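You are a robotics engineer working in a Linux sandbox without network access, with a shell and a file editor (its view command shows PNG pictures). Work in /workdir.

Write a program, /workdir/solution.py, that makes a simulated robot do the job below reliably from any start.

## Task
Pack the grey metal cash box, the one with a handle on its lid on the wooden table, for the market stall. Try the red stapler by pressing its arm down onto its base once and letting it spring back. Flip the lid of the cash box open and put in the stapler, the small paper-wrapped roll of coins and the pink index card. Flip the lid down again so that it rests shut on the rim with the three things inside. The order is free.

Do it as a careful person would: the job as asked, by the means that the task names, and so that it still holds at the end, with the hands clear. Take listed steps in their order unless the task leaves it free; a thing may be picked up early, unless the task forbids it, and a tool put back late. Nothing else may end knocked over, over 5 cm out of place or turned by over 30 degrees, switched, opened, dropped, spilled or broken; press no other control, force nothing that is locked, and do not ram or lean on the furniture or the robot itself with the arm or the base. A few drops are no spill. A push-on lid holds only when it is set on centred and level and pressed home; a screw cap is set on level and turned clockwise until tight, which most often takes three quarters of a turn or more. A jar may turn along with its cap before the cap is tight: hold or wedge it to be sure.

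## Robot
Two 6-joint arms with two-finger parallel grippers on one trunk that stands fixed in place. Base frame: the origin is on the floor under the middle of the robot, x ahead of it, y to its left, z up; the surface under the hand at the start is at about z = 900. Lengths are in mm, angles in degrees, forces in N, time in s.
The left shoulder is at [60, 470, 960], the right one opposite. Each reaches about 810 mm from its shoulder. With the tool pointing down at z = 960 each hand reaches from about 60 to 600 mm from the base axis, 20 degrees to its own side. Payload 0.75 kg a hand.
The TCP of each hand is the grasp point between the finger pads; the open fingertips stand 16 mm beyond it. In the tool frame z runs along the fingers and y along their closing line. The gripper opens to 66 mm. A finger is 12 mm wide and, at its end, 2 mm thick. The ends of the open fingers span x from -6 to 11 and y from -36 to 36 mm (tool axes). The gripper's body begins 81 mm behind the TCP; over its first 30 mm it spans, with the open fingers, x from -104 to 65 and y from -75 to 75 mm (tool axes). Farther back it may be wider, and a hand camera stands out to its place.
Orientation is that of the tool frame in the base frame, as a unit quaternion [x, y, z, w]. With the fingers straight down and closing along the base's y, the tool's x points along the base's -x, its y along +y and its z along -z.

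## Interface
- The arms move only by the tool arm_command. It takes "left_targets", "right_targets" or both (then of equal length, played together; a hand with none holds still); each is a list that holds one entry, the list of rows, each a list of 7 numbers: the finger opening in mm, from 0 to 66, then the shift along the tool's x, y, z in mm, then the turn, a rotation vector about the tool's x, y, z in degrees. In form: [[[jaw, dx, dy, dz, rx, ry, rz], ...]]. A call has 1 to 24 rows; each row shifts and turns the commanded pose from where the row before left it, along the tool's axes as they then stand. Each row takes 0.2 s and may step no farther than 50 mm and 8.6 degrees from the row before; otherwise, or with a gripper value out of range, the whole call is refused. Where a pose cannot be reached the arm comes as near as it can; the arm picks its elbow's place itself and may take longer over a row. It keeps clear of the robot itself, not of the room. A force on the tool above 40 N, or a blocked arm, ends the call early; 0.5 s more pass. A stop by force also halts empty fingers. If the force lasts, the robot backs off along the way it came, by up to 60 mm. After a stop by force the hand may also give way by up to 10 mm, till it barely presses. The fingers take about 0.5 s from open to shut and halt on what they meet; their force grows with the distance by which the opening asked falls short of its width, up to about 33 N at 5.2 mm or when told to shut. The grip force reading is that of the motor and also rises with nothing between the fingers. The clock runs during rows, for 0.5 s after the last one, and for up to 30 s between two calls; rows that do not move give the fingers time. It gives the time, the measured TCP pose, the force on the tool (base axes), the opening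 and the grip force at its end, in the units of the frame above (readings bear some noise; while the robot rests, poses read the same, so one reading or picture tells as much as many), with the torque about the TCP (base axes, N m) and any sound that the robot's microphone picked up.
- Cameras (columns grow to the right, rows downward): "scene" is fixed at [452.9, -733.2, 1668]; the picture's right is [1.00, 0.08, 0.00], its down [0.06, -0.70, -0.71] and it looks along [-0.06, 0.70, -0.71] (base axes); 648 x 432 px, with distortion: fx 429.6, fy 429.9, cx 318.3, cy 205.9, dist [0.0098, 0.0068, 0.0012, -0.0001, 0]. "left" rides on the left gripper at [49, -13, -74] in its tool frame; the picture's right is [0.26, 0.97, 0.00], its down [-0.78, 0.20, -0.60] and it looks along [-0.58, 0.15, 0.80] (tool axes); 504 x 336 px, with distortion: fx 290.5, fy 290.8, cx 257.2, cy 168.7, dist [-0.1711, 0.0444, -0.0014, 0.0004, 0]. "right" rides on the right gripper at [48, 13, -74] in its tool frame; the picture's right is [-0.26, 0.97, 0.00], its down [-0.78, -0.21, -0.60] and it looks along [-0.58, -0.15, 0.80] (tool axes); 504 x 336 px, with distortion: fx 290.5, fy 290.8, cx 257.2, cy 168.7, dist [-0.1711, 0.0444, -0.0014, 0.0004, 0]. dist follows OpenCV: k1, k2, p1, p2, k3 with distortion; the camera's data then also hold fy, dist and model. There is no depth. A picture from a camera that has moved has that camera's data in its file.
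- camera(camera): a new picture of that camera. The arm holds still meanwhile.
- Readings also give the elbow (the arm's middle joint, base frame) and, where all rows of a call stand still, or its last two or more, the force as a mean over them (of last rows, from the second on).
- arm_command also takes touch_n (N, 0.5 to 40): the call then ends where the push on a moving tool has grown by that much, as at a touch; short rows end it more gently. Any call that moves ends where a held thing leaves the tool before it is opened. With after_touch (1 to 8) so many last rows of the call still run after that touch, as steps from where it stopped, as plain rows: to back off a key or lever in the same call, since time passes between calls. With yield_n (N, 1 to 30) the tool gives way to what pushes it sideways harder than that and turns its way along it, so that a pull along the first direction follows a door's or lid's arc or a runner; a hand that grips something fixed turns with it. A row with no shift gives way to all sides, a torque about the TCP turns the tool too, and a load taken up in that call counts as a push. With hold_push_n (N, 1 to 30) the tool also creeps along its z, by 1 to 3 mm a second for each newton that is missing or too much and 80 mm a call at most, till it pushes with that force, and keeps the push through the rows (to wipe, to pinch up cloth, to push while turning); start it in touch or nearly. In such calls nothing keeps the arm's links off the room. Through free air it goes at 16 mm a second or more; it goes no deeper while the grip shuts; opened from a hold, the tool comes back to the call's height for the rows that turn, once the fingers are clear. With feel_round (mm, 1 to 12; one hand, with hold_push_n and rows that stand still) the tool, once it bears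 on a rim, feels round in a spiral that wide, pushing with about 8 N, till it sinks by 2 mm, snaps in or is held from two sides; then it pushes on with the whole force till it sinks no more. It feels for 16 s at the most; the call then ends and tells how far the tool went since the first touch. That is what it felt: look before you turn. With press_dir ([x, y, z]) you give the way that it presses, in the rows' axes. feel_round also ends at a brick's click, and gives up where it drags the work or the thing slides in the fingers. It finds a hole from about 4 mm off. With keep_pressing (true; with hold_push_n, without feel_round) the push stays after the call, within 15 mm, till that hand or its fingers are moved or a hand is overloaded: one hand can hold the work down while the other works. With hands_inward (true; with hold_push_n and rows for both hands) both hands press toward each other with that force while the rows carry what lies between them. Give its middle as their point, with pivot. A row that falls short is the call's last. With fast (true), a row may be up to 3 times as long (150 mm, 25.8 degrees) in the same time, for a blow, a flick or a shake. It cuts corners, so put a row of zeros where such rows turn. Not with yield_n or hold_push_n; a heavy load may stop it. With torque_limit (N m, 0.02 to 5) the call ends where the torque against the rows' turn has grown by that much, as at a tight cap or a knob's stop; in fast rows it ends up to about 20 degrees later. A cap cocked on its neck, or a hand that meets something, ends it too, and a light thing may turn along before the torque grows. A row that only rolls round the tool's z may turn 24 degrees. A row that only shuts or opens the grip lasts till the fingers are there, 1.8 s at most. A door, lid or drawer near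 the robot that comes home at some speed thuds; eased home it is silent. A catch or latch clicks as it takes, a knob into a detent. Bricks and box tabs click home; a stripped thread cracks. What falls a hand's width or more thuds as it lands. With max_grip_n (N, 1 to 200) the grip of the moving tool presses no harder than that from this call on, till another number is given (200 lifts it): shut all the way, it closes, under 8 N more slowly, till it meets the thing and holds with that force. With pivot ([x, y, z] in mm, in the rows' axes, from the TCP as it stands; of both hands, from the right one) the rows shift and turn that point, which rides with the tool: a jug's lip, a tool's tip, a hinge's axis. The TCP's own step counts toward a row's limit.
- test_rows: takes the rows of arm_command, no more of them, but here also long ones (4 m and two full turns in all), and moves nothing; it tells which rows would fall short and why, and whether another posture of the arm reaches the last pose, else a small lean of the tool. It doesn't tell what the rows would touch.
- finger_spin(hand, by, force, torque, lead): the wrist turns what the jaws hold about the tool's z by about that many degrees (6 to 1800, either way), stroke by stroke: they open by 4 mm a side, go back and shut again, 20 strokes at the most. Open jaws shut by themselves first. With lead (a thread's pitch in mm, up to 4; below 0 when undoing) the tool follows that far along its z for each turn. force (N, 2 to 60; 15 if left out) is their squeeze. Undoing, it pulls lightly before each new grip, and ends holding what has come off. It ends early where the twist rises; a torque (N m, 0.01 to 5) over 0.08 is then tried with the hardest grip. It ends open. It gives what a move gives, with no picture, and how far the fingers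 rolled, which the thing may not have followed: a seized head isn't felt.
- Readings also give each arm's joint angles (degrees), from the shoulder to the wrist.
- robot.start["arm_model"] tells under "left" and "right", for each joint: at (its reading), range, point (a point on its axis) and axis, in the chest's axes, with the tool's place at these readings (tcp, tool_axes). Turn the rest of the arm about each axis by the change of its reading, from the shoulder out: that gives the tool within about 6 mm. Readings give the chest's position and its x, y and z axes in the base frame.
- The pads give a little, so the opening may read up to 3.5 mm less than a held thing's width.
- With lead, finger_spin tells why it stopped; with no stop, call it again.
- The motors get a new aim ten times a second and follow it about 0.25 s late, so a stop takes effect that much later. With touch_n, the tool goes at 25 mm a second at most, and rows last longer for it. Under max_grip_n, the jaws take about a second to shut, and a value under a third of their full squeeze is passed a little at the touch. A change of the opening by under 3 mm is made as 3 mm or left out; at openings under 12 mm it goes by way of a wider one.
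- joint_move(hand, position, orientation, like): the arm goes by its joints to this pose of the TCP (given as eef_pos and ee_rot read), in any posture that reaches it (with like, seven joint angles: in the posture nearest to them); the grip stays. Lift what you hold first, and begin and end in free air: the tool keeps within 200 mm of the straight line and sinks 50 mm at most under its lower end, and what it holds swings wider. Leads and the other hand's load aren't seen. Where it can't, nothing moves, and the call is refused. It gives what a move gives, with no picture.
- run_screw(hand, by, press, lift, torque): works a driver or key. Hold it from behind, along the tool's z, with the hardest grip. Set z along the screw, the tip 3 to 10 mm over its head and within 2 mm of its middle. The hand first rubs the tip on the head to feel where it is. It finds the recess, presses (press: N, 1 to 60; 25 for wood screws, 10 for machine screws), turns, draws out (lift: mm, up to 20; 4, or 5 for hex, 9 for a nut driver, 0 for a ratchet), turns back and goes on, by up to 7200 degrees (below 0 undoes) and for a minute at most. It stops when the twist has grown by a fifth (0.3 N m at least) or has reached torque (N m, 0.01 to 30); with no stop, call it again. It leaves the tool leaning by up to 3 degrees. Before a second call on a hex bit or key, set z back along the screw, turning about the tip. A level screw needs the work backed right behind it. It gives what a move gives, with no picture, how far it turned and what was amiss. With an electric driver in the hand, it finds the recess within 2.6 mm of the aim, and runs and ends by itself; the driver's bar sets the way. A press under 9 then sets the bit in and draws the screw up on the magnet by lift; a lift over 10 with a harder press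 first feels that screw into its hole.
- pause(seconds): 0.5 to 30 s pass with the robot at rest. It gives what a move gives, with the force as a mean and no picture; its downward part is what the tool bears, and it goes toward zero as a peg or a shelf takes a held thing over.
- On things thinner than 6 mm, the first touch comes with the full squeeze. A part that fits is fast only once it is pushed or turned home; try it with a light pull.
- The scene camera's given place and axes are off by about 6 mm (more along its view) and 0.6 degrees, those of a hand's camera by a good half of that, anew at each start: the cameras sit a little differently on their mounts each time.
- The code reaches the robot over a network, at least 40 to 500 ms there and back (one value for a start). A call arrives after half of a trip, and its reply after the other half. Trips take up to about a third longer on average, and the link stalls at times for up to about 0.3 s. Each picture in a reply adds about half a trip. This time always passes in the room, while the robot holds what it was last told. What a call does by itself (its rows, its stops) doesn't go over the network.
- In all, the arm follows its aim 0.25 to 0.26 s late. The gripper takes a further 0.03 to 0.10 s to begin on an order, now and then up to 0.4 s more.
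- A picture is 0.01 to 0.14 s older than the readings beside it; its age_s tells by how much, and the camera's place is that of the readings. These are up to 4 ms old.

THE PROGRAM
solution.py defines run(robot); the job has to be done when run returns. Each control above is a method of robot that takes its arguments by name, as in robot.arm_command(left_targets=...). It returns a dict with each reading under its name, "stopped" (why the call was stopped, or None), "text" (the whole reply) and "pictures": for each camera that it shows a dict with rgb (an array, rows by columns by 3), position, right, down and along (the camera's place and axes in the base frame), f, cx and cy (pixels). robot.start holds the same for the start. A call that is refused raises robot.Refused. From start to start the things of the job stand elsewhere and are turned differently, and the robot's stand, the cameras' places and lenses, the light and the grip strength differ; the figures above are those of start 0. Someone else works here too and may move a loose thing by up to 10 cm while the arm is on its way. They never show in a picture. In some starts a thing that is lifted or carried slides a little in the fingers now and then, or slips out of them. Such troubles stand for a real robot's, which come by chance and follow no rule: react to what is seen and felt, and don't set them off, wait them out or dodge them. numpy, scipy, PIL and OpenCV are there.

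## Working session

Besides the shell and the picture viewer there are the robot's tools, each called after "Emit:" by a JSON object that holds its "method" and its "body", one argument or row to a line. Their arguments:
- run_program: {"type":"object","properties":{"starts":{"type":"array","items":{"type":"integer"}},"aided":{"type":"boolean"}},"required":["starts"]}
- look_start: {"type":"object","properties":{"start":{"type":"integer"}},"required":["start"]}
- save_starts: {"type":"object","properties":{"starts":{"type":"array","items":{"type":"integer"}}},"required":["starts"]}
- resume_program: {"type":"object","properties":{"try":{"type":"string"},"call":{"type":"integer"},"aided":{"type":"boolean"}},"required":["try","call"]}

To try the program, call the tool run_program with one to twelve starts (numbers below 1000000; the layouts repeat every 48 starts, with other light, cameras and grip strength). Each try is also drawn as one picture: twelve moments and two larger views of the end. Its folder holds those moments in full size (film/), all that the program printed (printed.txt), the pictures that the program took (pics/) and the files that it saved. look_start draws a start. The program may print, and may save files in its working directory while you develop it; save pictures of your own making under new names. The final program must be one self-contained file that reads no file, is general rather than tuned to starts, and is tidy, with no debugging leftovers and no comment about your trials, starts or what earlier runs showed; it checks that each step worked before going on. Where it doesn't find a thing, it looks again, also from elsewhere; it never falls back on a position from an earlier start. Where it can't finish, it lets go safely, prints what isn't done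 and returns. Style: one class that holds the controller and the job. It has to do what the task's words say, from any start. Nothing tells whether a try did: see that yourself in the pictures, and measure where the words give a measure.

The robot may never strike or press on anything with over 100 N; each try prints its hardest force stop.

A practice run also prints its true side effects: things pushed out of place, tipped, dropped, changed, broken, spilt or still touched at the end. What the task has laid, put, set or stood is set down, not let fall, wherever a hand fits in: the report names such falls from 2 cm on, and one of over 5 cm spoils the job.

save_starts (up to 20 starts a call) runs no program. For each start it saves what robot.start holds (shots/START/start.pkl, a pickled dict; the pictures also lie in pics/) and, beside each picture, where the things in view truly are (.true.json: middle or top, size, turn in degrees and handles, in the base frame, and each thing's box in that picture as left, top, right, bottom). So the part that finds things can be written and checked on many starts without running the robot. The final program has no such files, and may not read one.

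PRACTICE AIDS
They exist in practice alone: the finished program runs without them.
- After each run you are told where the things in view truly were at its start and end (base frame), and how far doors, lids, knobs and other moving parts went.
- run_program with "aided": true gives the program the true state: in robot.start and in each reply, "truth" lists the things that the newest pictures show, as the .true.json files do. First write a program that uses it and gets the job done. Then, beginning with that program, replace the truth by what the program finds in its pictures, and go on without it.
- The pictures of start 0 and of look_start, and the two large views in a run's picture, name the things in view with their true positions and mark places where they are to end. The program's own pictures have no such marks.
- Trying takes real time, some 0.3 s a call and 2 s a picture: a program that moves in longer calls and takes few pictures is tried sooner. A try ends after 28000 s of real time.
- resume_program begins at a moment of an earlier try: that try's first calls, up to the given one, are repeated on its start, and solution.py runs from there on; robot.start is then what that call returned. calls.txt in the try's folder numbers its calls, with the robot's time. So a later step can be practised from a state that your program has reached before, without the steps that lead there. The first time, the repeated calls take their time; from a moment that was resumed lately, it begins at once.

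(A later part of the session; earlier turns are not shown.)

```bash
cd /workdir; cat parts/k_lid.py parts/j_card.py
```

```text
    # ------------------------------------------------------------ box and lid
    # The lid's catch may hold more than the box weighs, so the lid is flicked up by its lip,
    # against the box's inertia. A box whose lip is out of reach is turned for the time being.

    def clear_of_tray(self, x, y, yaw):
        """The pose of the box at a place, moved aside as far as turning it there takes."""
        extent = 125 * abs(np.sin(np.radians(yaw))) + 84 * abs(np.cos(np.radians(yaw)))
        return lying(x, np.minimum(y, self.tray_side - extent - CIRCLE - 3), yaw)

    def spin_toward(self, goal):
        """How far to turn the box on its way to a place. A slight turn is left out."""
        spin = wrapped(goal[2] - self.place_of(BOX)[2])
        return spin * (abs(spin) > 6)

    def turning_poses(self, goal, shares, ahead, aside):
        """Poses of the box as it turns toward a place. It does so close to the nearer end of its way."""
        start, spin = self.place_of(BOX), self.spin_toward(goal)
        (x, y, _), (ahead, aside) = start if start[X] < goal[X] else goal, columns(ahead, aside)
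        return (self.clear_of_tray if spin else lying)(x + ahead, y + aside, start[2] + shares * spin)

    @staticmethod
    def handle_poses(boxes, backs, along, pitch, roll, flip):
        """Tool poses at the handle, for poses of the box and distances of the fingertips from the lid."""
        along, pitch, roll, flip = columns(along, pitch, roll, flip)
        height = LID_TOP + 5 * abs(np.sin(np.radians(pitch)))
        return boxes @ shift(along, 0, height) @ downward(pitch, roll, flip) @ tips(np.array(backs))

    def plan_slide(self, goal, without):
        blocks, turned = self.blocks(0, [BOX, *without]), bool(self.spin_toward(goal))
        things = [block for block in blocks if block[0] in (STAPLER, COINS) or block[0] == STAMP and turned]

        def recipe(arm, along, pitch, roll, flip, ahead, aside):
            turning = self.turning_poses(goal, np.linspace(0, 1, 5), ahead, aside)
            boxes = stacked(*[self.pose_of(BOX)] * 2, *np.moveaxis(turning, 1, 0), *[lying(*goal)] * 2)
            poses = self.handle_poses(boxes, [30] + [0] * 7 + [30], along, pitch, roll, flip)
            slacks = self.slacks(arm, poses, 26, blocks)
            slacks.append(self.thing_slack(BOX, turning, things, turned * (CIRCLE - 4)))
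            slacks.append((turning[:, 0, X, 3] - self.edge - 75 * turned) / AMPLE)
            return slacks, np.square([along / 30, pitch / 80, roll / 14, ahead / 45, aside / 45]).sum(0)

        offsets = turned * np.array([(-70, max(self.edge + 120 - min(goal[X], self.place_of(BOX)[X]), 0)), (-40, 40)])
        return self.plans(recipe, [(-18, 18), (-62, 62), (-20, 20), (0, 1), *offsets])

    def slide_box(self, goal):
        """Bring the shut box to a place by its handle. The pinch can turn it only while it slides, so it circles."""
        plan = self.clear_way(partial(self.plan_slide, goal), "the cash box cannot be turned")
        arm = plan.arm
        poses = self.prepare(arm, BOX, lambda: self.handle_poses(self.pose_of(BOX), [28, 0], *plan.values[:4]))
        self.set_jaw(arm, 26)
        self.sink(arm, poses[1], 11, 3)
        self.grip(arm, "handle", (5, 12))
        grasp = inverse(self.pose_of(BOX)) @ self.tool(arm)
        spin = self.spin_toward(goal)
        count = int(abs(spin) / 1.4) + 1
        rows = np.arange(count + 9)
        radius = CIRCLE * np.clip(np.minimum(rows, rows[-1] - rows) / 3, 0, 1)
        angle = np.radians(60 * rows) * np.sign(spin)
        circles = shift(radius * np.cos(angle), radius * np.sin(angle), 3)
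        way = circles @ self.turning_poses(goal, np.minimum(rows / count, 1), *plan.values[4:]) @ grasp
        end = shift(z=3) @ lying(goal[X], goal[Y], self.place_of(BOX)[2] + spin) @ grasp
        try:
            if spin:
                self.glide(arm, way[0], 10, False)
                self.drive(arm, self.joints_for(arm, way), False)
            self.glide(arm, end, 10, False)
            self.glide(arm, shift(*(end - self.tool(arm))[:2, 3]) @ end, free=False)
        finally:
            self.believe(BOX, place_in(self.tool(arm) @ inverse(grasp)), 12)
        self.set_jaw(arm, 26)
        self.back_off(arm)
        self.find(arm, BOX)

    @staticmethod
    def rim_poses(box, marks, along, azimuth, dip, high_azimuth, high_dip, flip):
        """Tool poses with the lower fingertip at marks: a lid angle, a radius and a height over the lid's rim."""
        along, azimuth, dip, high_azimuth, high_dip, flip = columns(along, azimuth, dip, high_azimuth, high_dip, flip)
        angle, radius, height = np.transpose(marks)
        share = np.clip((angle - 10) / 60, 0, 1)
        point = hinged(angle) @ shift(along, HINGE_Y + radius, HINGE_Z + height) @ turn(X, -angle)
        leaning = sidelong(azimuth + share * (high_azimuth - azimuth) - 90, dip + share * (high_dip - dip), flip)
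        return box @ point @ leaning @ tips(0, (2 * np.round(flip) - 1) * OPEN / 2)

    def lid_slacks(self, arm, box, poses, angles, without):
        """Slacks of tool poses at the box, with its lid at as many angles. The fingers may touch both."""
        slacks = self.slacks(arm, poses, OPEN, self.blocks(0, [BOX, *without]), touch={"table": 40, "tray": 12})
        balls = self.hand_balls(OPEN)
        balls = balls[TIP - balls[:, Z] > 60]
        for part, middle, half in ((box, 27, (125, 84, 27)), (box @ hinged(angles), 67, (125, 87, 15))):
            room = self.distances(apply(inverse(part) @ poses, balls[:, :3]), shift(z=middle), half) - balls[:, 3]
            slacks.append((room.min((-2, -1)) - 3) / 10)
        return slacks

    def flick_poses(self, box, azimuth, *values):
        poses = self.rim_poses(box, FLICK_MARKS, np.where(azimuth < 0, 21, -21), azimuth, *values)
        return np.concatenate([poses, poses[..., -1:, :, :] @ shift(z=-BACK_OFF)], -3)

    def flick_recipe(self, box, without, arm, azimuth, dip, high_azimuth, *values):
        angles = np.r_[np.array(FLICK_MARKS)[:, 0].clip(0, 90), LID_OPEN]
        poses = self.flick_poses(box, azimuth, dip, high_azimuth, *values)
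        dislike = (azimuth / 35) ** 2 + ((dip - 15) / 20) ** 2 + (high_azimuth / 90) ** 2
        low, high = np.moveaxis(self.joints_for(arm, poses[..., 2:4, :, :]), -2, 0)
        steps = abs(high - low).max(-1) * self.stroke / (FLICK_MARKS[3][2] - FLICK_MARKS[2][2])
        return self.lid_slacks(arm, box, poses, angles, without) + [(JOINT_STEP - steps) / 8], dislike

    def plan_flick(self, without):
        return self.plans(partial(self.flick_recipe, self.pose_of(BOX), without), FLICK)

    def plan_stand(self, leeway):
        """Plans for a place of the box, within some leeway, where an arm can both open and shut it."""
        place, loose = self.place_of(BOX), self.loose()
        blocks = [block for block in self.blocks(0) if block[0] in (STAMP, PRESS)]

        def recipe(arm, x, y, yaw, *values):
            box = (self.clear_of_tray if leeway else lying)(x, y, yaw)[:, None]
            opening, dislike = self.flick_recipe(box, loose, arm, *values[:5])
            shutting, more = self.pull_recipe(box @ shift(y=-RECOIL / 2), loose, arm, *values[5:])
            inside = apply(box[:, 0], self.things[BOX].parts[0])[..., X].min(-1) - self.edge
            turning = self.clear_of_tray(x[:, None], y[:, None], np.linspace(place[2], yaw, 4).T)
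            room = [self.thing_slack(BOX, turning, blocks, CIRCLE), inside / AMPLE] if leeway else []
            change = np.square((np.c_[x, y, yaw] - place) / [110, 90, 70]).sum(1)
            return opening + shutting + room, dislike + more + change

        bounds = place[:, None] + leeway * np.array([(-150, 30), (-80, 60), (-85, 85)])
        return self.plans(recipe, bounds.tolist() + FLICK + PULL)

    def make_room(self):
        """Move what would be in the way or out of reach later, and the box if its lid cannot well be worked."""
        stand, swept, cost = self.place_of(BOX), [], self.least_cost(self.plan_stand(0))
        plans = self.plan_stand(1) if cost > 2.8 else []
        if moving := self.least_cost(plans) < cost - 2:
            stand = place_in(self.clear_of_tray(*self.best(plans).values[:3]))
            swept += self.easiest(partial(self.plan_slide, stand), "the cash box cannot be turned").swept
        with self.supposing(stand):
            swept += self.easiest(self.plan_flick, "the lid is out of reach").swept
            unfit = [name for name in self.loose() if name in self.in_the_way(swept) or not self.plan_packing(name)]
        for name in unfit:
            self.set_aside(name, swept, stand)
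        if moving:
            self.slide_box(stand)

    def seam_shows(self, view):
        """Whether the line under the shut lid runs where it should, as far as a picture takes it in."""
        _, colour, _, pixels, normals = self.seam_samples(view, inverse(self.camera_pose(view)) @ self.pose_of(BOX))
        reach = np.full(len(pixels), 14.0)
        return len(pixels) < 4 or self.find_edges(view, BOX, colour, pixels, normals, reach)[1].mean() > 0.3

    def flick(self, arm, rest):
        """One quick stroke up and back to a resting pose. Its first row takes up the shoulder's friction."""
        axes = self.pose_of(BOX)[:3, :3]
        offset = axes.T @ (rest - self.tool_at(arm, arm.goal))[:3, 3]
        marks = [(0, 0, 15), (0, -self.lean, 15 + self.stroke), offset, offset]
        self.send(arm, [shift(*axes @ mark) @ arm.command for mark in marks], fast=True)
        arm.goal = self.true_joints(arm)
        if np.linalg.norm((arm.command - arm.measured)[:3, 3]) > 45:
            self.anchor(arm)
        self.believe(BOX, place_in(self.pose_of(BOX) @ shift(y=-6)), 4)

    def open_lid(self):
        self.make_room()
        plan = self.clear_way(self.plan_flick, "the lid is out of reach")
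        arm = plan.arm

        def poses():
            return self.flick_poses(self.pose_of(BOX), *plan.values)

        self.prepare(arm, BOX, poses)
        self.glide(arm, poses()[1])
        self.settle(arm)
        self.glide(arm, poses()[2], 4, False)
        if not self.seam_shows(self.picture(arm.name)):
            raise Setback("the lid's lip is not where it was")
        self.heard = ""
        self.flick(arm, poses()[4])
        if "click" not in self.heard:
            self.lid = LID_OPEN
            self.glide(arm, poses()[5:-1], 14, False)
            self.glide(arm, poses()[-1], free=False)
            self.inspect(arm)
        if not self.lid and "click" in self.heard:
            self.stroke, self.lean = max(self.stroke - 18, 70), min(self.lean + 4, 12)
            raise Setback("the lid fell shut again")
        if not self.lid:
            self.stroke = min(self.stroke + 30, 149)
            raise Setback("the lid did not come up")

    def pull_poses(self, box, along, azimuth, dip, top_azimuth, top_dip, flip):
        """Tool poses that pinch the open lid's front wall, pull it over and lower it on the lower finger."""
        angles = PULL_ANGLES
        wide, azimuths, dips, flips = columns(along, top_azimuth, top_dip, flip)
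        point = hinged(angles) @ shift(wide, HINGE_Y + 172, HINGE_Z + 14) @ turn(X, 0.65 * (angles - LID_OPEN) - angles)
        pulls = box @ point @ sidelong(azimuths - 90, dips, flips) @ tips(np.array([BACK_OFF, 0, 0, 0]))
        lowering = self.rim_poses(box, LOWERING_MARKS, along, azimuth, dip, top_azimuth, 12, flip)
        return np.concatenate([pulls, lowering], -3)

    def pull_recipe(self, box, without, arm, along, azimuth, dip, top_azimuth, top_dip, flip):
        angles = np.r_[PULL_ANGLES, np.array(LOWERING_MARKS)[:, 0]]
        poses = self.pull_poses(box, along, azimuth, dip, top_azimuth, top_dip, flip)
        dislike = np.square([azimuth / 70, top_azimuth / 60, (top_dip - 15) / 40, (along + azimuth / 3) / 50]).sum(0)
        return self.lid_slacks(arm, box, poses, angles, without), dislike

    def shut_lid(self):
        plans = self.plans(partial(self.pull_recipe, self.pose_of(BOX), ()), PULL)
        plan = self.best(plans, "the open lid is out of reach")
        arm = plan.arm
        poses = self.prepare(arm, BOX, lambda: self.pull_poses(self.pose_of(BOX), *plan.values))
        self.set_jaw(arm, 44)
        self.glide(arm, poses[1] @ shift(z=-25))
        self.settle(arm)
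        self.glide(arm, poses[1], 8)
        self.grip(arm, "lid", (2, 20))
        self.lid, self.heard = 0.0, ""
        self.glide(arm, poses[2:4], 12, False)
        arm.jaw = OPEN
        self.glide(arm, poses[4], 5, False)
        self.glide(arm, poses[5:-3], 14)
        self.glide(arm, poses[-3], 6)
        self.glide(arm, poses[-2], 7, False)
        self.glide(arm, poses[-1], free=False)
        self.latched = "click" in self.heard
        self.inspect(arm)
        if self.lid:
            raise Setback("the lid is still open")

    def press_home(self):
        """Press the lid down where its catch was not heard to take."""
        def poses(*values):
            x, *leaning = columns(*values)
            return self.pose_of(BOX) @ shift(x, 50, [LID_TOP + 30, LID_TOP]) @ aimed(*leaning) @ tips()

        def recipe(arm, x, azimuth, tilt, roll):
            slacks = self.slacks(arm, poses(x, azimuth, tilt, roll), 0, self.blocks(0), touch={"lid": 30})
            return slacks, (tilt / 45) ** 2

        plan = self.best(self.plans(recipe, [(-90, 90), (-180, 180), (0, 55), (-200, 200)]), "the lid is out of reach")
        over, on = self.prepare(plan.arm, BOX, partial(poses, *plan.values))
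        self.set_jaw(plan.arm, 0)
        self.sink(plan.arm, on, 26, 14)
        self.latched = (self.tool(plan.arm) - on)[Z, 3] < 6
        self.glide(plan.arm, over, free=False)
        if not self.latched:
            raise Setback("the lid does not rest on the rim")

    def box_is_home(self):
        x, y, yaw = self.place_of(BOX) - self.box_home
        return np.hypot(x, y) < 30 and abs(wrapped(yaw)) < 16

    # ------------------------------------------------------------------- card
    # The card is slid part way over the table's edge, pinched there by its faces, and laid
    # into the box with its far edge first.

    def drag_poses(self, inside, y, *leaning):
        """Poses of the tool and of the card, from over where it lies to a place some way inside the table's edge."""
        x, start, yaw = self.place_of(CARD)
        y, *leaning = columns(y, *leaning)
        shares, heights = np.r_[0, np.linspace(0, 1, 6), 1], np.r_[50, np.ones(6), 50]
        x, y = x + shares * (self.edge + inside - x), start + shares * (y - start)
        return lying(x + 12, y, 0, heights) @ aimed(*leaning) @ tips(), lying(x, y, yaw)

    def pinch_poses(self, card, out, aside, azimuth, dip, flip, inward):
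        """Tool poses on the way to the card and away with it, and the tool's pose in the held card's frame."""
        point = shift(self.edge - out, card[..., Y, 3] + aside, TABLE + 0.5)
        pinch = shift(z=10) @ point @ sidelong(azimuth, dip, flip) @ tips()
        poses = stacked(pinch @ shift(z=-BACK_OFF), pinch @ shift(z=-25), pinch, shift(inward, 0, LIFT + 20) @ pinch)
        return poses, inverse(card) @ point @ sidelong(azimuth, 0, flip) @ tips()

    def pinch_slacks(self, arm, card, values, blocks):
        poses, grasp = self.pinch_poses(card, *values)
        point = apply(grasp @ inverse(tips()), np.zeros((1, 3)))[..., 0, :]
        inset = np.minimum(63.5 - abs(point[..., X]), 38 - abs(point[..., Y]))
        fingers = self.hand_balls(GRIPS[CARD].taking)
        centres = apply(inverse(card) @ poses[..., 2, :, :], fingers[:, :3])
        room = (self.distances(centres, np.eye(4), (63.5, 38, 1)) - fingers[:, 3]).min(-1)
        lever = np.cross(grasp[..., :3, Z], point)[..., Z]
        slacks = self.slacks(arm, poses, GRIPS[CARD].taking, blocks) + [(inset - 8) / 7, room / 6]
        return slacks, (lever / 50) ** 2 + (1 - values[-1] / 45) ** 2 / 2, grasp

    @staticmethod
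    def laying_poses(grasp, spot, dip):
        """Poses of the card, on its far edge at a spot, and of the tool: over it, there and backed off."""
        azimuth = bearing(grasp[..., Y, Z], grasp[..., X, Z])
        far = 63.5 * abs(grasp[..., X, Z]) + 38 * abs(grasp[..., Y, Z])
        edge = turn(Z, azimuth) @ shift(far)
        card = spot @ edge @ turn(Y, dip) @ inverse(edge)
        tool = card @ grasp
        return card, stacked(shift(z=LIFT) @ tool, tool, tool @ shift(z=-BACK_OFF))

    def laying_slacks(self, arm, grasp, spot, dip, blocks):
        card, poses = self.laying_poses(grasp, spot, dip)
        room = self.thing_slack(CARD, stacked(spot, card, shift(z=LIFT) @ card), blocks) + 0.25
        return self.slacks(arm, poses, GRIPS[CARD].leaving, blocks) + [room, (45 - (card - spot)[..., Z, 3]) / 15]

    def card_recipe(self, card, blocks, arm, *values):
        slacks, dislike, grasp = self.pinch_slacks(arm, card, values[:6], blocks)
        return slacks + self.laying_slacks(arm, grasp, self.in_box(*values[6:9]), values[9], blocks), dislike

    def plan_pinch(self, without):
        """Plans to pinch the card where it lies and to lay it into the box."""
        blocks = self.blocks(LID_OPEN, [CARD, *without])
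        return self.plans(partial(self.card_recipe, self.pose_of(CARD), blocks), PINCH + LAYING)

    def plan_drag(self, without):
        """Plans to slide the card to a place from which one of the arms can pack it."""
        blocks, (_, start, yaw) = self.blocks(LID_OPEN, [CARD, *without]), self.place_of(CARD)

        def way_slack(y):
            return self.thing_slack(CARD, self.drag_poses(CARD_INSIDE, y, 0, 0, 0)[1][..., 2:, :, :], blocks)

        def onward(arm, y, *values):
            slacks, dislike = self.card_recipe(lying(self.edge + CARD_INSIDE, y, yaw), blocks, arm, *values)
            return slacks + [way_slack(y)], dislike + abs(y - start) / 300

        def recipe(arm, azimuth, tilt, roll):
            poses = self.drag_poses(CARD_INSIDE, pinch.values[0], azimuth, tilt, roll)[0]
            return self.slacks(arm, poses, 0, blocks, touch={"table": 30}), (tilt / 25) ** 2

        pinches = self.plans(onward, [(start - 330, min(start + 60, self.left_end - 70))] + PINCH + LAYING)
        pinch = min(pinches, key=lambda plan: plan.cost, default=None)
        plans = self.plans(recipe, [(-180, 180), (0, 30), (-200, 200)]) if pinch else []
        for plan in plans:
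            plan.values, plan.cost = np.r_[pinch.values[0], plan.values], plan.cost + pinch.cost
            plan.swept += pinch.swept
        return plans

    def drag_card(self, plan, inside):
        """Slide the card with the fingertips, then see how it lies to the table's edge."""
        arm = plan.arm
        poses = self.prepare(arm, CARD, lambda: self.drag_poses(inside, *plan.values)[0])
        self.set_jaw(arm, 0)
        if not self.sink(arm, poses[1], 20, 5):
            raise Setback("the fingers did not meet the card")
        start, card = self.tool(arm), self.pose_of(CARD)
        pressing = shift(z=(self.tool_at(arm, arm.goal) - poses[1])[Z, 3])
        try:
            self.glide(arm, pressing @ poses[-2], 8, False)
        finally:
            self.believe(CARD, place_in(shift(*(self.tool(arm) - start)[:2, 3]) @ card), 12)
        self.glide(arm, shift(z=50) @ self.tool(arm), free=False)
        view = self.find(arm, CARD)
        xs, ys = np.round(self.edge) + np.arange(-10, 11.0), np.arange(self.place_of(CARD)[Y] - 200, self.left_end, 2.0)
        self.attempt(partial(self.measure_edge, [view], xs, ys))

    def pack_card(self):
        if self.place_of(CARD)[X] > self.edge + CARD_INSIDE + 8 or not self.plan_pinch(self.loose()):
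            plan = self.clear_way(self.plan_drag, "the card cannot be slid to a good place")
            self.drag_card(plan, CARD_INSIDE + 22)
            self.drag_card(plan, CARD_INSIDE)
        plan = self.clear_way(self.plan_pinch, "the card cannot be taken from where it lies")
        arm, (_, grasp) = plan.arm, self.pinch_poses(self.pose_of(CARD), *plan.values[:6])
        arm.grip = inverse(grasp)
        self.take(arm, CARD, lambda: self.pinch_poses(self.pose_of(CARD), *plan.values[:6])[0])
        self.put(arm, self.laying_poses(grasp, self.in_box(*plan.values[6:9]), plan.values[9])[1][1])

    def plan_laying_back(self, arm):
        """The tool's pose that lays the held card on the table, well inside its edge and away from the box."""
        grasp, blocks = inverse(arm.grip), self.blocks(self.lid)

        def recipe(x, y, yaw, dip):
            room = self.distances(grid(x, y, TABLE), self.pose_of(BOX), (125, 84, 80))
            dislike = abs(y - arm.taken[Y, 3]) / 200 + np.maximum(150 - room, 0) / 50
            return self.laying_slacks(arm, grasp, lying(x, y, yaw), dip, blocks), dislike

        bounds = [(self.edge + 50, self.edge + 110), (self.right_end, self.left_end - 70), (-200, 200), (24, 45)]
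        x, y, yaw, dip = self.best([self.optimise(recipe, bounds)], "there is no place for the card").values
        return self.laying_poses(grasp, lying(x, y, yaw), dip)[1][1]
```

```bash
cd /workdir; cat parts/h_look.py
```

```text
    # --------------------------------------------------------------- looking

    def picture(self, name):
        return self.make_view(name, self.robot.camera(camera=name)["pictures"][name])

    def in_sight(self, view, cameras, points):
        """Which points a camera would show, neither behind an arm nor behind the things."""
        seen = apply(inverse(cameras), points)
        pixels = self.pixels(view, seen).reshape(-1, len(points), 2)
        shown = (self.sample(view.hidden, pixels, 1) < 0.1).reshape(seen.shape[:-1])
        for name, pose, half in self.blocks(self.lid):
            outside = self.distances(points, pose, half) > 10
            if name == BOX or name == "lid" or name in self.things and outside.all():
                eyes = apply(inverse(pose), cameras[..., None, :3, 3])
                rays = apply(inverse(pose), points) - eyes + 1e-6
                hits = np.stack([(-np.array(half) - eyes) / rays, (half - eyes) / rays])
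                enter, leave = hits.min(0).max(-1), hits.max(0).min(-1)
                shown &= (enter > leave) | (enter > 0.97) | (leave < 0)
        return shown

    def share_in_sight(self, view, name):
        return self.in_sight(view, self.camera_pose(view), self.spots(name)).mean()

    def plan_look(self, arm, points, distance, near=None, azimuths=(-180, 180), tilts=(0, 45)):
        """Joints for a picture of points, from about a distance and if possible close to given joints."""
        near = self.true_joints(arm) if near is None else near
        middle, blocks = points.mean(0), self.blocks(self.lid)
        mount = arm.sight.mount @ motion(self.state[self.slots[arm.name, "mount"]])

        def cameras(azimuth, tilt, roll, away, nod):
            return shift(*middle) @ aimed(azimuth, tilt, roll) @ shift(z=-away) @ turn(X, nod)

        def recipe(*values):
            tools = cameras(*values) @ inverse(mount)
            missed = 1 - self.in_sight(arm.sight, cameras(*values), points).mean(-1)
            detour = np.square((self.joints_for(arm, tools) - near) / [40, 40, 40, 70, 70, 120]).sum(-1)
            return (self.slacks(arm, tools[:, None], OPEN, blocks),
                    8 * missed + 0.3 * detour + 3 * np.log(values[3] / distance) ** 2)

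        bounds = [azimuths, tilts, (-270, 270), (0.7 * distance, 2.2 * distance), (-22, 8)]
        plan = self.optimise(recipe, bounds, 300)
        plan.arm, plan.joints = arm, self.joints_for(arm, cameras(*plan.values) @ inverse(mount))
        return plan

    def look(self, *plans):
        """Carry out the best of some planned looks."""
        plan = self.best(plans, "there is no place to look from")
        self.take_turn(plan.arm)
        self.set_jaw(plan.arm, OPEN)
        self.travel(plan.arm, plan.joints)
        return self.picture(plan.arm.name)

    def observe(self, view, wanted=None):
        """Bring the estimate up to date with a picture. Tells whether the wanted thing shows in it."""
        for key, slots in self.slots.items():
            drift = 1.0 if key in self.things else 0.04 if key[1] == "offset" else 0
            self.covariance[slots, slots] += (3 * drift if key == wanted else drift) ** 2
        shown = wanted is not None and self.track(wanted, view, 0)
        for name in (*PACKED, BOX):
            if name != wanted and self.things[name].found and self.share_in_sight(view, name) > 0.3:
                self.track(name, view, 0.15)
        self.refine([view], self.thing_samples)
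        if shown and wanted == BOX:
            self.scene = self.picture("scene")
        return shown

    def values_at(self, view, points, colour):
        """A colour map's values at rows of points, masked where they are hidden."""
        pixels = self.pixels(view, apply(inverse(self.camera_pose(view)), points))
        return np.ma.array(self.sample(view.maps[colour], pixels), mask=self.sample(view.hidden, pixels, 1) > 0.1)

    def lid_shows_shut(self, view):
        """A shut lid is plain grey, and its handle is the one line on it."""
        xs, ys = np.arange(-104.0, 105, 2), np.arange(-68.0, 69)
        points = apply(self.pose_of(BOX), grid(xs, ys[:, None], LID_TOP + 3.5))
        light = self.values_at(view, points, "light")
        lines = abs(light[6:-6] - (light[:-12] + light[12:]) / 2)
        handle, rest = lines[abs(ys[6:-6]) < 11][:, abs(xs) < 38].max(0), lines[:, abs(xs) > 60].max(0)
        if min(handle.count(), rest.count()) < 8:
            raise Setback("the top of the cash box is hidden")
        return np.ma.median(handle) > 1.5 * np.ma.median(rest) and self.values_at(view, points, "cool").mean() > 0.92

    def fit_with_lid(self, view, angle):
        """Suppose the lid at an angle, and tell how well the box then fits a picture."""
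        self.lid = angle
        return self.match_grid(BOX, view, self.place_of(BOX), (129, 129), 3, np.linspace(-24, 24, 17))[1].max()

    def inspect(self, arm=None):
        """Look at the box from above, and see whether its lid is open. Gives the picture."""
        inside = [(x, y, z) for x in np.linspace(-100, 100, 7) for y, z in ((-50, 25), (0, 25), (50, 25), (0, 85))]
        points = np.vstack([apply(self.pose_of(BOX), np.array(inside)), self.spots(BOX)])
        lid = self.lid
        try:
            for distance in (340, 420, 290):
                self.lid = LID_OPEN
                view = self.look(*(self.plan_look(each, points, distance, tilts=(0, 30))
                                   for each in ([arm] if arm else self.arms.values())))
                self.lid = max((0.0, LID_OPEN), key=partial(self.fit_with_lid, view))
                if (shown := self.observe(view, BOX)) and self.lid_shows_shut(view) == (self.lid == 0):
                    lid = self.lid
                    break
        finally:
            self.lid = lid
        if not shown:
            self.rediscover(BOX)
            raise Setback("the cash box was not where it had been")
        return view

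    def find(self, arm, name, near=None):
        """Have a close look at a thing, and search for it if it is gone. Gives the picture."""
        if self.things[name].found:
            for distance in (340, 420) if name == BOX else (190, 330):
                view = self.look(self.plan_look(arm, self.spots(name), distance, near))
                if self.observe(view, name):
                    return view
        self.rediscover(name)
        raise Setback(f"the {name} was not where it had been")

    def check_unmoved(self, name, planned):
        if abs(self.place_of(name) - planned).max() > 15:
            raise Setback(f"the {name} has been moved")

    def likeness(self, first, second):
        """How well the lines of the box agree in two pictures of the scene camera: 1 if fully, about 0 if not at all."""
        corners = self.pixels(first, apply(inverse(self.camera_pose(first)), self.spots(BOX))).astype(np.int32)
        inside = cv2.fillConvexPoly(np.zeros_like(first.hidden), cv2.convexHull(corners), 1.0) > 0
        inside &= cv2.dilate(first.hidden + second.hidden, np.ones((9, 9), np.uint8)) < 0.1
        slopes = np.array([np.gradient(cv2.GaussianBlur(view.maps["light"], (0, 0), 1.2)) for view in (first, second)])
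        slopes = np.tanh(slopes[..., inside] / 0.05).reshape(2, 2 * inside.sum())
        products = slopes @ slopes.T + 30
        return products[0, 1] / np.sqrt(products[0, 0] * products[1, 1])

    def follow_box(self):
        """Notice by the scene camera if the box has been moved. From close up, a hand's camera shows too little."""
        before, self.scene = self.scene, self.picture("scene")
        if self.likeness(before, self.scene) < 0.42:
            places, scores = self.match_grid(BOX, self.scene, self.place_of(BOX), (99, 99), 3, np.linspace(-36, 36, 25))
            self.believe(BOX, places[np.unravel_index(scores.argmax(), scores.shape)], 15)
            raise Setback("the cash box has been moved")

    def check_in_place(self, arm, name):
        """See that a thing has stayed where it was, although the hand's camera may take in only a part of it."""
        planned, view = self.place_of(name), self.picture(arm.name)
        shown = self.observe(view, name if name != BOX and self.share_in_sight(view, name) > 0.8 else None)
        if name == BOX:
            self.follow_box()
        self.check_unmoved(name, planned)
        if not shown and name != BOX:
            probes = np.array(self.things[name].probes)
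            seen = self.in_sight(view, self.camera_pose(view), apply(self.pose_of(name), probes[:, :3]))
            most = seen @ np.maximum(0.8 * probes[:, 3], -0.2 * probes[:, 3]) / probes[:, 3].clip(0).sum()
            score = self.match_grid(name, view, self.place_of(name), (9, 9), 1.5, np.arange(-6, 7, 3))[1].max()
            if most > 0.2 and score < (self.things[name].plain - 0.13) * most:
                raise Setback(f"the {name} does not show where it was")

    def prepare(self, arm, name, poses):
        """Look at a thing, go to the first of the poses that a function gives, and look again. Gives the poses."""
        planned = self.place_of(name)
        self.find(arm, name, self.joints_for(arm, poses()[0]))
        self.check_unmoved(name, planned)
        self.travel(arm, self.joints_for(arm, poses()[0]))
        self.settle(arm)
        self.check_in_place(arm, name)
        return poses()

    def scan(self):
        """Pictures of the whole front of the table, from somewhat different places each time."""
        for hand, middles in (("left", (310, 90)), ("right", (-420, -230, -40))):
            for middle in middles:
                points = np.array([(x, middle + y, TABLE + 20) for x in np.linspace(290, 690 - abs(middle) / 3, 6)
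                                   for y in np.linspace(-170, 170, 6)])
                points += self.random.normal(0, 10, 3)
                yield self.look(self.plan_look(self.arms[hand], points, 380, tilts=(0, 35)))

    def locate(self, name, views):
        self.discover(name, views)
        for view in views if self.things[name].found else []:
            self.track(name, view)

    def rediscover(self, name):
        self.things[name].found = False
        views = []
        for view in self.scan():
            self.observe(view)
            views.append(view)
        views.append(self.picture("scene"))
        self.locate(name, views)
        if not self.things[name].found:
            raise Setback(f"the {name} is nowhere to be seen")
        if name == STAPLER:
            self.find_nose(views)

    def red_within(self, view):
        """By how many pixels the stapler's outline in a picture is more than half red."""
        pose = inverse(self.camera_pose(view)) @ self.pose_of(STAPLER)
        outline, mask = self.outline_of(view, pose, self.things[STAPLER].parts[0], 2), np.zeros_like(view.hidden)
        if outline is not None:
            cv2.fillPoly(mask, [np.round(16 * outline[1]).astype(np.int32)], 1.0, shift=4)
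        return (mask * (view.maps["red"] - 0.5) * (1 - view.hidden)).sum()

    def find_nose(self, views):
        """Fit the stapler to pictures both ways round, and keep the way that fills its outlines better."""
        state, covariance, states, fills = self.state, self.covariance, [], []
        for spin in (0, 180):
            self.state, self.covariance = state.copy(), covariance.copy()
            self.believe(STAPLER, self.place_of(STAPLER) + [0, 0, spin], 5)
            self.refine(views, self.thing_samples)
            states.append(self.state)
            fills.append([self.red_within(view) for view in views])
        gain = np.diff(fills, axis=0) / (np.abs(fills).sum(0) + 50)
        self.state, self.covariance = states[int(gain.sum() > 0)], covariance

    def edge_rises(self, view, xs, ys):
        """How plainly the table's wood begins at each x. From in front, the board's lower edge is what shows."""
        eye = self.camera_pose(view)[:3, 3]
        xs = np.arange(xs[0] - 3, xs[-1] + 20.5)
        pixels = self.level_pixels(view, xs - BOARD * np.maximum(xs - eye[X], 0) / (eye[Z] - TABLE + BOARD), ys, TABLE)
        light, clear = self.sample(view.maps["light"], pixels), self.sample(view.hidden, pixels, 1) < 0.1
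        colour = np.max([self.sample(view.maps[name], pixels) for name in ("pink", "red", "orange", "grey")], 0)
        wood = clear & (light > -0.3) & (light < 0.6) & (colour < 0.4)
        usable = [clear[i] & wood[i + 6:i + 24].all(0) for i in range(len(xs) - 23)]
        return np.array([max(np.percentile((light[i + 6] - light[i])[columns], 40), 0) if columns.sum() > 12 else 0
                         for i, columns in enumerate(usable)])

    def measure_edge(self, views, xs, ys):
        """Find the table's front edge within a range, where the pictures agree on it."""
        rises = sum(np.tanh(self.edge_rises(view, xs, ys)) for view in views)
        peak = np.convolve(rises, np.ones(7), "same").argmax()
        if rises[peak] < 0.1:
            raise Setback("the table's edge does not show")
        self.edge = np.average(xs, weights=rises ** 2 * (abs(xs - xs[peak]) < 7))

    def measure_tray(self, views):
        """Find how far to the left of the box the bare table goes, up to the next machine's tray."""
        nearest = apply(self.pose_of(BOX), self.things[BOX].parts[0])[:, Y].max() + 25
        xs, ys = self.edge + np.arange(215.0, 330, 5), nearest + np.arange(0.0, 120, 2)
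        bare = np.zeros(len(ys), bool)
        for view in views:
            pixels = self.level_pixels(view, xs, ys, TABLE)
            bare |= (self.sample(np.maximum(view.maps["cool"], view.hidden), pixels, 1) < 0.3).mean(0) > 0.7
        self.tray_side = ys[bare].max(initial=nearest)

    def front_vote(self, view):
        """Above 0 if the box's y points to its front: the seam has the lip in its middle there, and no hinges."""
        eye = (inverse(self.pose_of(BOX)) @ self.camera_pose(view))[:3, 3]
        side, elevation = np.sign(eye[Y]), bearing(eye[Z] - HINGE_Z, abs(eye[Y]) + HINGE_Y)
        strip = self.pose_of(BOX) @ turn(Z, 90 - 90 * side) @ shift(0, -HINGE_Y, HINGE_Z + 1) @ turn(X, elevation)
        xs, zs = np.arange(-106.0, 107, 2), np.arange(-7.0, 8)
        light = self.values_at(view, apply(strip, grid(xs, 0, zs[:, None])), "light")
        if elevation > 76 or light.count() < 0.75 * light.size:
            return 0.0
        light = light - light.mean(0)
        unlike = abs(light - np.ma.median(light, 1)[:, None]).mean(0)
        lip, hinges = np.ma.median(unlike[abs(xs) < 31]), np.ma.median(unlike[abs(abs(xs) - 69) < 17])
        return side * (lip - hinges) / (lip + hinges + 1e-6)

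    def find_front(self, views):
        """Turn the box's frame so that its y points to the side with the lip."""
        for _ in range(4):
            votes = sum(map(self.front_vote, views))
            if abs(votes) > 0.9:
                self.state[self.slots[BOX][2]] += 180 * (votes < 0)
                return
            yaw = self.place_of(BOX)[2]
            wall = np.array([(x, 88, z) for x in np.linspace(-105, 105, 7) for z in (44, 64)])
            views = views + [self.look(*(
                self.plan_look(arm, apply(self.pose_of(BOX), wall * [1, side, 1]), 300, None,
                               (yaw - 90 * side - 35, yaw - 90 * side + 35), (35, 65))
                for arm in self.arms.values() for side in (1, -1)))]
            self.observe(views[-1], BOX)
        raise Setback("the front of the cash box cannot be told from its back")

    def survey(self):
        """Find the things and the table's edge, and the errors of the arms and cameras along with them."""
        views = [self.picture("scene"), *self.scan()]
        for arm in self.arms.values():
            self.fit_fingers(arm, views)
        for name in (CARD, STAPLER, COINS, BOX):
            self.locate(name, views)
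        self.refine(views, self.thing_samples)
        if self.things[STAPLER].found:
            self.find_nose(views)
        if self.things[CARD].found:
            self.left_end = self.place_of(CARD)[Y] + 70
        self.measure_edge(views, np.arange(230.0, 450), np.arange(-450, self.left_end - 20, 4.0))
        self.discover(STAMP, views, 1)
        self.discover(PRESS, views, 3)
        if self.things[STAMP].found:
            self.right_end = min(self.place_of(STAMP)[Y] - 105, -440)
        if not self.things[BOX].found:
            raise Setback("the cash box is nowhere to be seen")
        self.measure_tray(views)
        self.find_front(views)
        self.box_home = self.place_of(BOX)
```

```bash
cd /workdir; cat parts/f_motion.py; cat tools/chain.py; cat tools/plib.py
```

```text
    # ---------------------------------------------------------------- moving
    # Goals are true joint angles. The commands add the joints' estimated errors, their
    # friction and sag, and a bias that is learned from where the arm comes to rest.

    def note(self, reply):
        self.heard += str(reply.get("heard", ""))
        for arm in self.arms.values():
            arm.measured = shift(*reply[arm.name + "_eef_pos"])
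            arm.measured[:3, :3] = Rotation.from_quat(reply[arm.name + "_ee_rot"]).as_matrix()
            arm.read = self.joints_for(arm, arm.measured)
            arm.width = reply[arm.name + "_grip_width"]
            arm.force = np.linalg.norm(reply[arm.name + "_ft_force"])

    def true_joints(self, arm):
        return arm.read + self.joint_errors(arm, self.weight_torques(arm, arm.read), self.state)

    def tool(self, arm):
        return self.tool_at(arm, self.true_joints(arm))

    def anchor(self, arm):
        """Make the commanded pose, which all rows start from, a known one."""
        arm.command = arm.measured
        self.note(self.robot.joint_move(hand=arm.name, position=arm.command[:3, 3].tolist(),
                                        orientation=Rotation.from_matrix(arm.command[:3, :3]).as_quat().tolist()))
        arm.goal = self.true_joints(arm)

    def send(self, arm, poses, fast=False):
        """Command tool poses, in rows of an allowed length."""
        rows = []
        for pose in poses:
            step = step_between(arm.command, pose)
            length = max(np.linalg.norm(step[:3]) / 49.9, np.linalg.norm(step[3:]) / 8.3) / (3 if fast else 1)
            for left in range(int(length) + 1, 0, -1):
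                step = step_between(arm.command, pose) / left
                rows.append([float(arm.jaw)] + step.tolist())
                arm.command = arm.command @ motion(step)
        for first in range(0, len(rows), 24):
            reply = self.robot.arm_command(**{arm.name + "_targets": [rows[first:first + 24]]}, fast=fast)
            self.note(reply)
            if reply["stopped"]:
                arm.command, arm.goal = arm.measured, self.true_joints(arm)
                if "measured" not in reply["stopped"]:
                    self.anchor(arm)
                raise Setback(reply["stopped"])
            if "out of reach" in reply["text"]:
                self.anchor(arm)
                raise Setback("the arm fell short")

    def drive(self, arm, path, free=True):
        """Go through joint positions. In touch with something (not free), the misses teach nothing."""
        reference = self.true_joints(arm) if free else arm.goal
        commands = []
        for joints in path:
            moving = abs(joints - reference) > DEAD_BAND
            arm.heading = np.where(moving, np.sign(joints - reference), arm.heading)
            reference = np.where(moving | ((joints - reference) * arm.heading > 0), joints, reference)
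            torques = self.weight_torques(arm, joints)
            lag = (SAG * torques - (FRICTION + LOAD_FRICTION * abs(torques)) * arm.heading
                   + np.where(arm.heading > 0, *arm.bias))
            commands.append(joints - self.joint_errors(arm, torques, self.state) - lag)
        self.send(arm, self.tool_at(arm, np.clip(commands, *JOINT_ENDS)))
        arm.goal = path[-1]
        if free:
            miss = np.clip(self.true_joints(arm) - arm.goal, -0.9, 0.9)
            arm.bias += np.where(miss * arm.heading < 0, 0.8, 0.4) * miss * [arm.heading > 0, arm.heading < 0]

    @staticmethod
    def eased(count):
        """Shares of a move's way, with short last steps."""
        return np.r_[np.arange(1, count), count - 0.5, count - 0.2, count] / count

    def glide(self, arm, poses, pace=20.0, free=True):
        """Go through one or more tool poses on straight lines, by about pace mm a row."""
        poses, last, way = np.reshape(poses, (-1, 4, 4)), self.tool_at(arm, arm.goal), []
        for number, pose in enumerate(poses, 1):
            step = step_between(last, pose)
            count = int(max(np.linalg.norm(step[:3]) / pace, np.linalg.norm(step[3:]) / 5)) + 1
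            shares = self.eased(count) if number == len(poses) else np.arange(1, count + 1) / count
            way.extend(last @ motion(shares[:, None] * step))
            last = pose
        path = self.joints_for(arm, np.array(way))
        if ((path < JOINT_LOW - JOINT_RESERVE) | (path > JOINT_HIGH + JOINT_RESERVE)).any():
            raise Setback("the way is out of reach")
        self.drive(arm, path, free)

    def settle(self, arm):
        """Correct what is left between the goal and where the tool rests."""
        for most in (20, 12, 12):
            miss = np.linalg.norm((self.tool(arm) - self.tool_at(arm, arm.goal))[:3, 3])
            if miss > most:
                raise Setback("the hand has met something")
            if miss > 1.5:
                self.drive(arm, [arm.goal] * 2)

    def sink(self, arm, pose, most, lag=3.5):
        """Lower the tool to a pose and on, in short steps, till something holds it up by a lag. Tells if so."""
        self.glide(arm, shift(z=14) @ pose, 12)
        self.settle(arm)
        self.glide(arm, shift(z=1) @ pose, 4, False)
        for depth in range(2, most + 1, 3):
            before = (self.tool(arm) - pose)[Z, 3]
            self.glide(arm, shift(z=-depth) @ pose, free=False)
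            height = (self.tool(arm) - pose)[Z, 3]
            if height + depth > lag and before - height < 1.5:
                return True
        return False

    def set_jaw(self, arm, opening):
        if opening != arm.jaw:
            arm.jaw = opening
            self.send(arm, [arm.command] * 2)

    def grip(self, arm, name, widths):
        self.set_jaw(arm, 0)
        if not widths[0] <= arm.width <= widths[1]:
            raise Setback(f"the fingers missed the {name}")

    def back_off(self, arm):
        """Draw the tool back along its fingers, or straight up where the arm cannot do that."""
        tool = self.tool(arm)
        if self.attempt(partial(self.glide, arm, tool @ shift(z=-40), free=False)):
            self.glide(arm, shift(z=40) @ tool, free=False)

    def travel(self, arm, target):
        """Go to joint angles through free air, by a detour where the straight way is not clear."""
        start = self.true_joints(arm)
        jaw = max(arm.jaw, arm.width)
        shares = np.linspace(0, 1, 27)[:, None]

        def gaps(paths, load_radius=10):
            return self.gaps(arm, paths, jaw, self.blocks(self.lid), load=self.load_balls(arm, load_radius))

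        def risk(paths):
            """A load may shift or slip, so it likes more room, and the table under it."""
            inside = (self.tool_at(arm, paths) @ arm.grip)[..., X, 3] - self.edge - 30
            return np.square(np.minimum([gaps(paths, 45), inside], 0) / 20).sum(0).mean(-1)

        ends = gaps(np.array([start, target]))
        wanted = np.minimum(ends[0] + 120 * shares[:, 0], ends[1] + 120 * (1 - shares[:, 0])).clip(None, 15) - 3

        def bent(shares, *bulge):
            bulge = np.stack(bulge, -1)[..., None, :]
            return (start + shares * (target - start) + bulge[..., :6] * np.sin(np.pi * shares)
                    + bulge[..., 6:] * np.sin(2 * np.pi * shares))

        def recipe(*bulge):
            paths = bent(shares, *bulge)
            inside = np.minimum(paths - JOINT_LOW, JOINT_HIGH - paths) + JOINT_RESERVE
            dislike = np.square(bulge).sum(0) / 1000 + (risk(paths[:, 2::3]) if arm.load else 0)
            return [inside / 2, (gaps(paths) - wanted) / 3], dislike

        bulge = np.zeros(12)
        if arm.load or (gaps(bent(shares, *bulge)) < wanted).any():
            bounds = np.array([(-1, 1)] * 6 + [(-0.5, 0.5)] * 6)
            plans = (self.optimise(recipe, most * bounds, 300) for most in (20, 45, 60))
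            bulge = self.best(islice((plan for plan in plans if plan.slack >= 0), 1), "there is no clear way").values
        tools = self.tool_at(arm, bent(shares, *bulge))
        steps = np.array([step_between(*pair) for pair in zip(tools, tools[1:])])
        rows = np.maximum(np.linalg.norm(steps[:, :3], axis=1) / 36, np.linalg.norm(steps[:, 3:], axis=1) / 7)
        rows = np.r_[0, np.cumsum(rows + 1e-6)]
        marks = np.interp(self.eased(int(rows[-1]) + 1) * rows[-1], rows, shares[:, 0])
        self.drive(arm, bent(marks[:, None], *bulge))

    def take_turn(self, arm):
        """Park the other arm, so that this one has the table to itself."""
        for other in self.arms.values():
            if other is not arm and abs(other.read - other.home).max() > 8:
                self.travel(other, other.home)

# kinematic run of the whole job with perfect perception
from plib import *
from fake import Fake
class Dry(CashBoxPacker):
    def survey(p):
        T=truth(p.s)
        for n in p.things: p.believe(n,tp(T,n))
        p.edge=edge_of(p.s); p.left_end=p.place_of(CARD)[1]+70
        p.tray_side=p.spots(BOX)[:,1].max()+12+p.tray; p.box_home=p.place_of(BOX); p.right_end=min(p.place_of(STAMP)[1]-105,-440)
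    def picture(p,name): return SimpleNamespace(name=name,maps={"red":np.ones(999)})
    def observe(p,view,wanted=None): return True
    def inspect(p,arm=None): return None
    def seam_shows(p,view): return True
    def check_in_place(p,*a): pass
    def flick(p,arm,rest):
        super().flick(arm,rest); p.believe(BOX,place_in(p.pose_of(BOX)@shift(0,-8)@turn(Z,p.random.normal(0,3))))
    def measure_edge(p,*a): pass
    def find(p,arm,name,near=None): pass
    def rediscover(p,name): raise Setback('lost '+name)
    def grip(p,arm,name,w): p.set_jaw(arm,0)
    def holds(p,arm): return True
    def sink(p,arm,pose,most,lag=5): p.glide(arm,pose,free=False); return True
    def drive(p,arm,path,free=True):
        p.send(arm,p.tool_at(arm,np.array(path))); arm.goal=path[-1]
    def try_stapler(p):
        try: super().try_stapler()
        except Setback as e:
            if 'lost' not in str(e): raise
        p.pressed=True
    def shut_lid(p): super().shut_lid(); p.latched=True; p.believe(BOX,p.place_of(BOX)+p.random.normal(0,[8,8,3]))
    def best(p,plans,complaint=''):
        q=CashBoxPacker.best(plans,complaint)
        if hasattr(q,'arm'): p.ev.append('%s:%s%.1f'%(KEY.get(complaint.split(' cannot')[-1].split(' for ')[0],complaint),q.arm.name[0],q.cost))
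        return q
    def attempt(p,action):
        try: action()
        except Setback as e:
            import traceback; tb=[f.name for f in traceback.extract_tb(e.__traceback__)]
            if 'way' in str(e): p.ev.append('['+'>'.join(tb[-4:])+']')
            return str(e)
    def set_aside(p,name,*a): p.ev.append('ASIDE(%s)'%name[:4]); super().set_aside(name,*a)
    def slide_box(p,goal): p.ev.append('MOVE(%d,%d,%d)'%tuple(wrapped(goal-p.place_of(BOX)))); super().slide_box(goal)
KEY={'':'stand',' be pressed':'press','the lid is out of reach':'lid',' be turned':'turn',' be slid to a good place':'drag',' be taken from where it lies':'pinch',' be brought into the box':'pack',' be put into the box':'put','there is no other place':'stage','the open lid is out of reach':'pull'}
if __name__=='__main__':
    import vis; vis.MOST_TRIES=2
    for s in map(int,sys.argv[1:]):
        t=time.time(); p=Dry(Fake(s)); p.s=s; p.ev=[]; p.tray=23
        import builtins; pr=builtins.print; builtins.print=lambda *a,**k:(p.ev.append('<<'+a[0].split(': ')[-1]+'>>'),setattr(p,'steps_left',lambda:[]) if sum('<<' in e for e in p.ev)>1 else 0)
        try: p.work()
        finally: builtins.print=pr
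        print(s,'%ds'%(time.time()-t),' '.join(p.ev),flush=True)
from vis import *
def packer(s):
    p=CashBoxPacker(SimpleNamespace(start=start(s))); T=truth(s)
    for n in p.things: p.believe(n,tp(T,n))
    p.edge=edge_of(s); p.left_end=p.place_of(CARD)[1]+70
    p.tray_side=p.spots(BOX)[:,1].max()+12
    return p
def show(plans):
    try: plans=plans()
    except Setback as e: return '%-9s'%'  xxx'
    return ' '.join('%4.1f'%q.cost if q.slack>=0 else '  - ' for q in plans)
def why(p,planner):
    """prints, for each optimisation in a planner, the tight slacks and the nearest blocks"""
    opt=p.optimise
    def o(recipe,bounds,count=500):
        q=opt(recipe,bounds,count); g=p.gaps; notes=[]
        def gaps(arm,joints,jaw,blocks,touch=None,**k):
            J=joints.reshape(-1,6); bad=np.minimum(J-JOINT_LOW,JOINT_HIGH-J)
            if bad.min()<4: i,j=np.unravel_index(bad.argmin(),bad.shape); notes.append('%s joint%d pose%d %.0f'%(arm.name[0],j,i,J[i,j]))
            for b in blocks:
                r=g(arm,joints,jaw,[b],touch,**k).ravel()
                if r.min()<3: notes.append('%s %s pose%d %.0f'%(arm.name[0],b[0],r.argmin(),r.min()))
            notes.append('|')
            return g(arm,joints,jaw,blocks,touch,**k)
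        p.gaps=gaps; s,_=recipe(*q.values[:,None]); p.gaps=g
        print('cost %.1f'%q.cost,q.values.round(),np.array([np.min(x) for x in s]),' '.join(notes)); return q
    p.optimise=o
    try: planner()
    except Setback as e: print(e)
    p.optimise=opt
```

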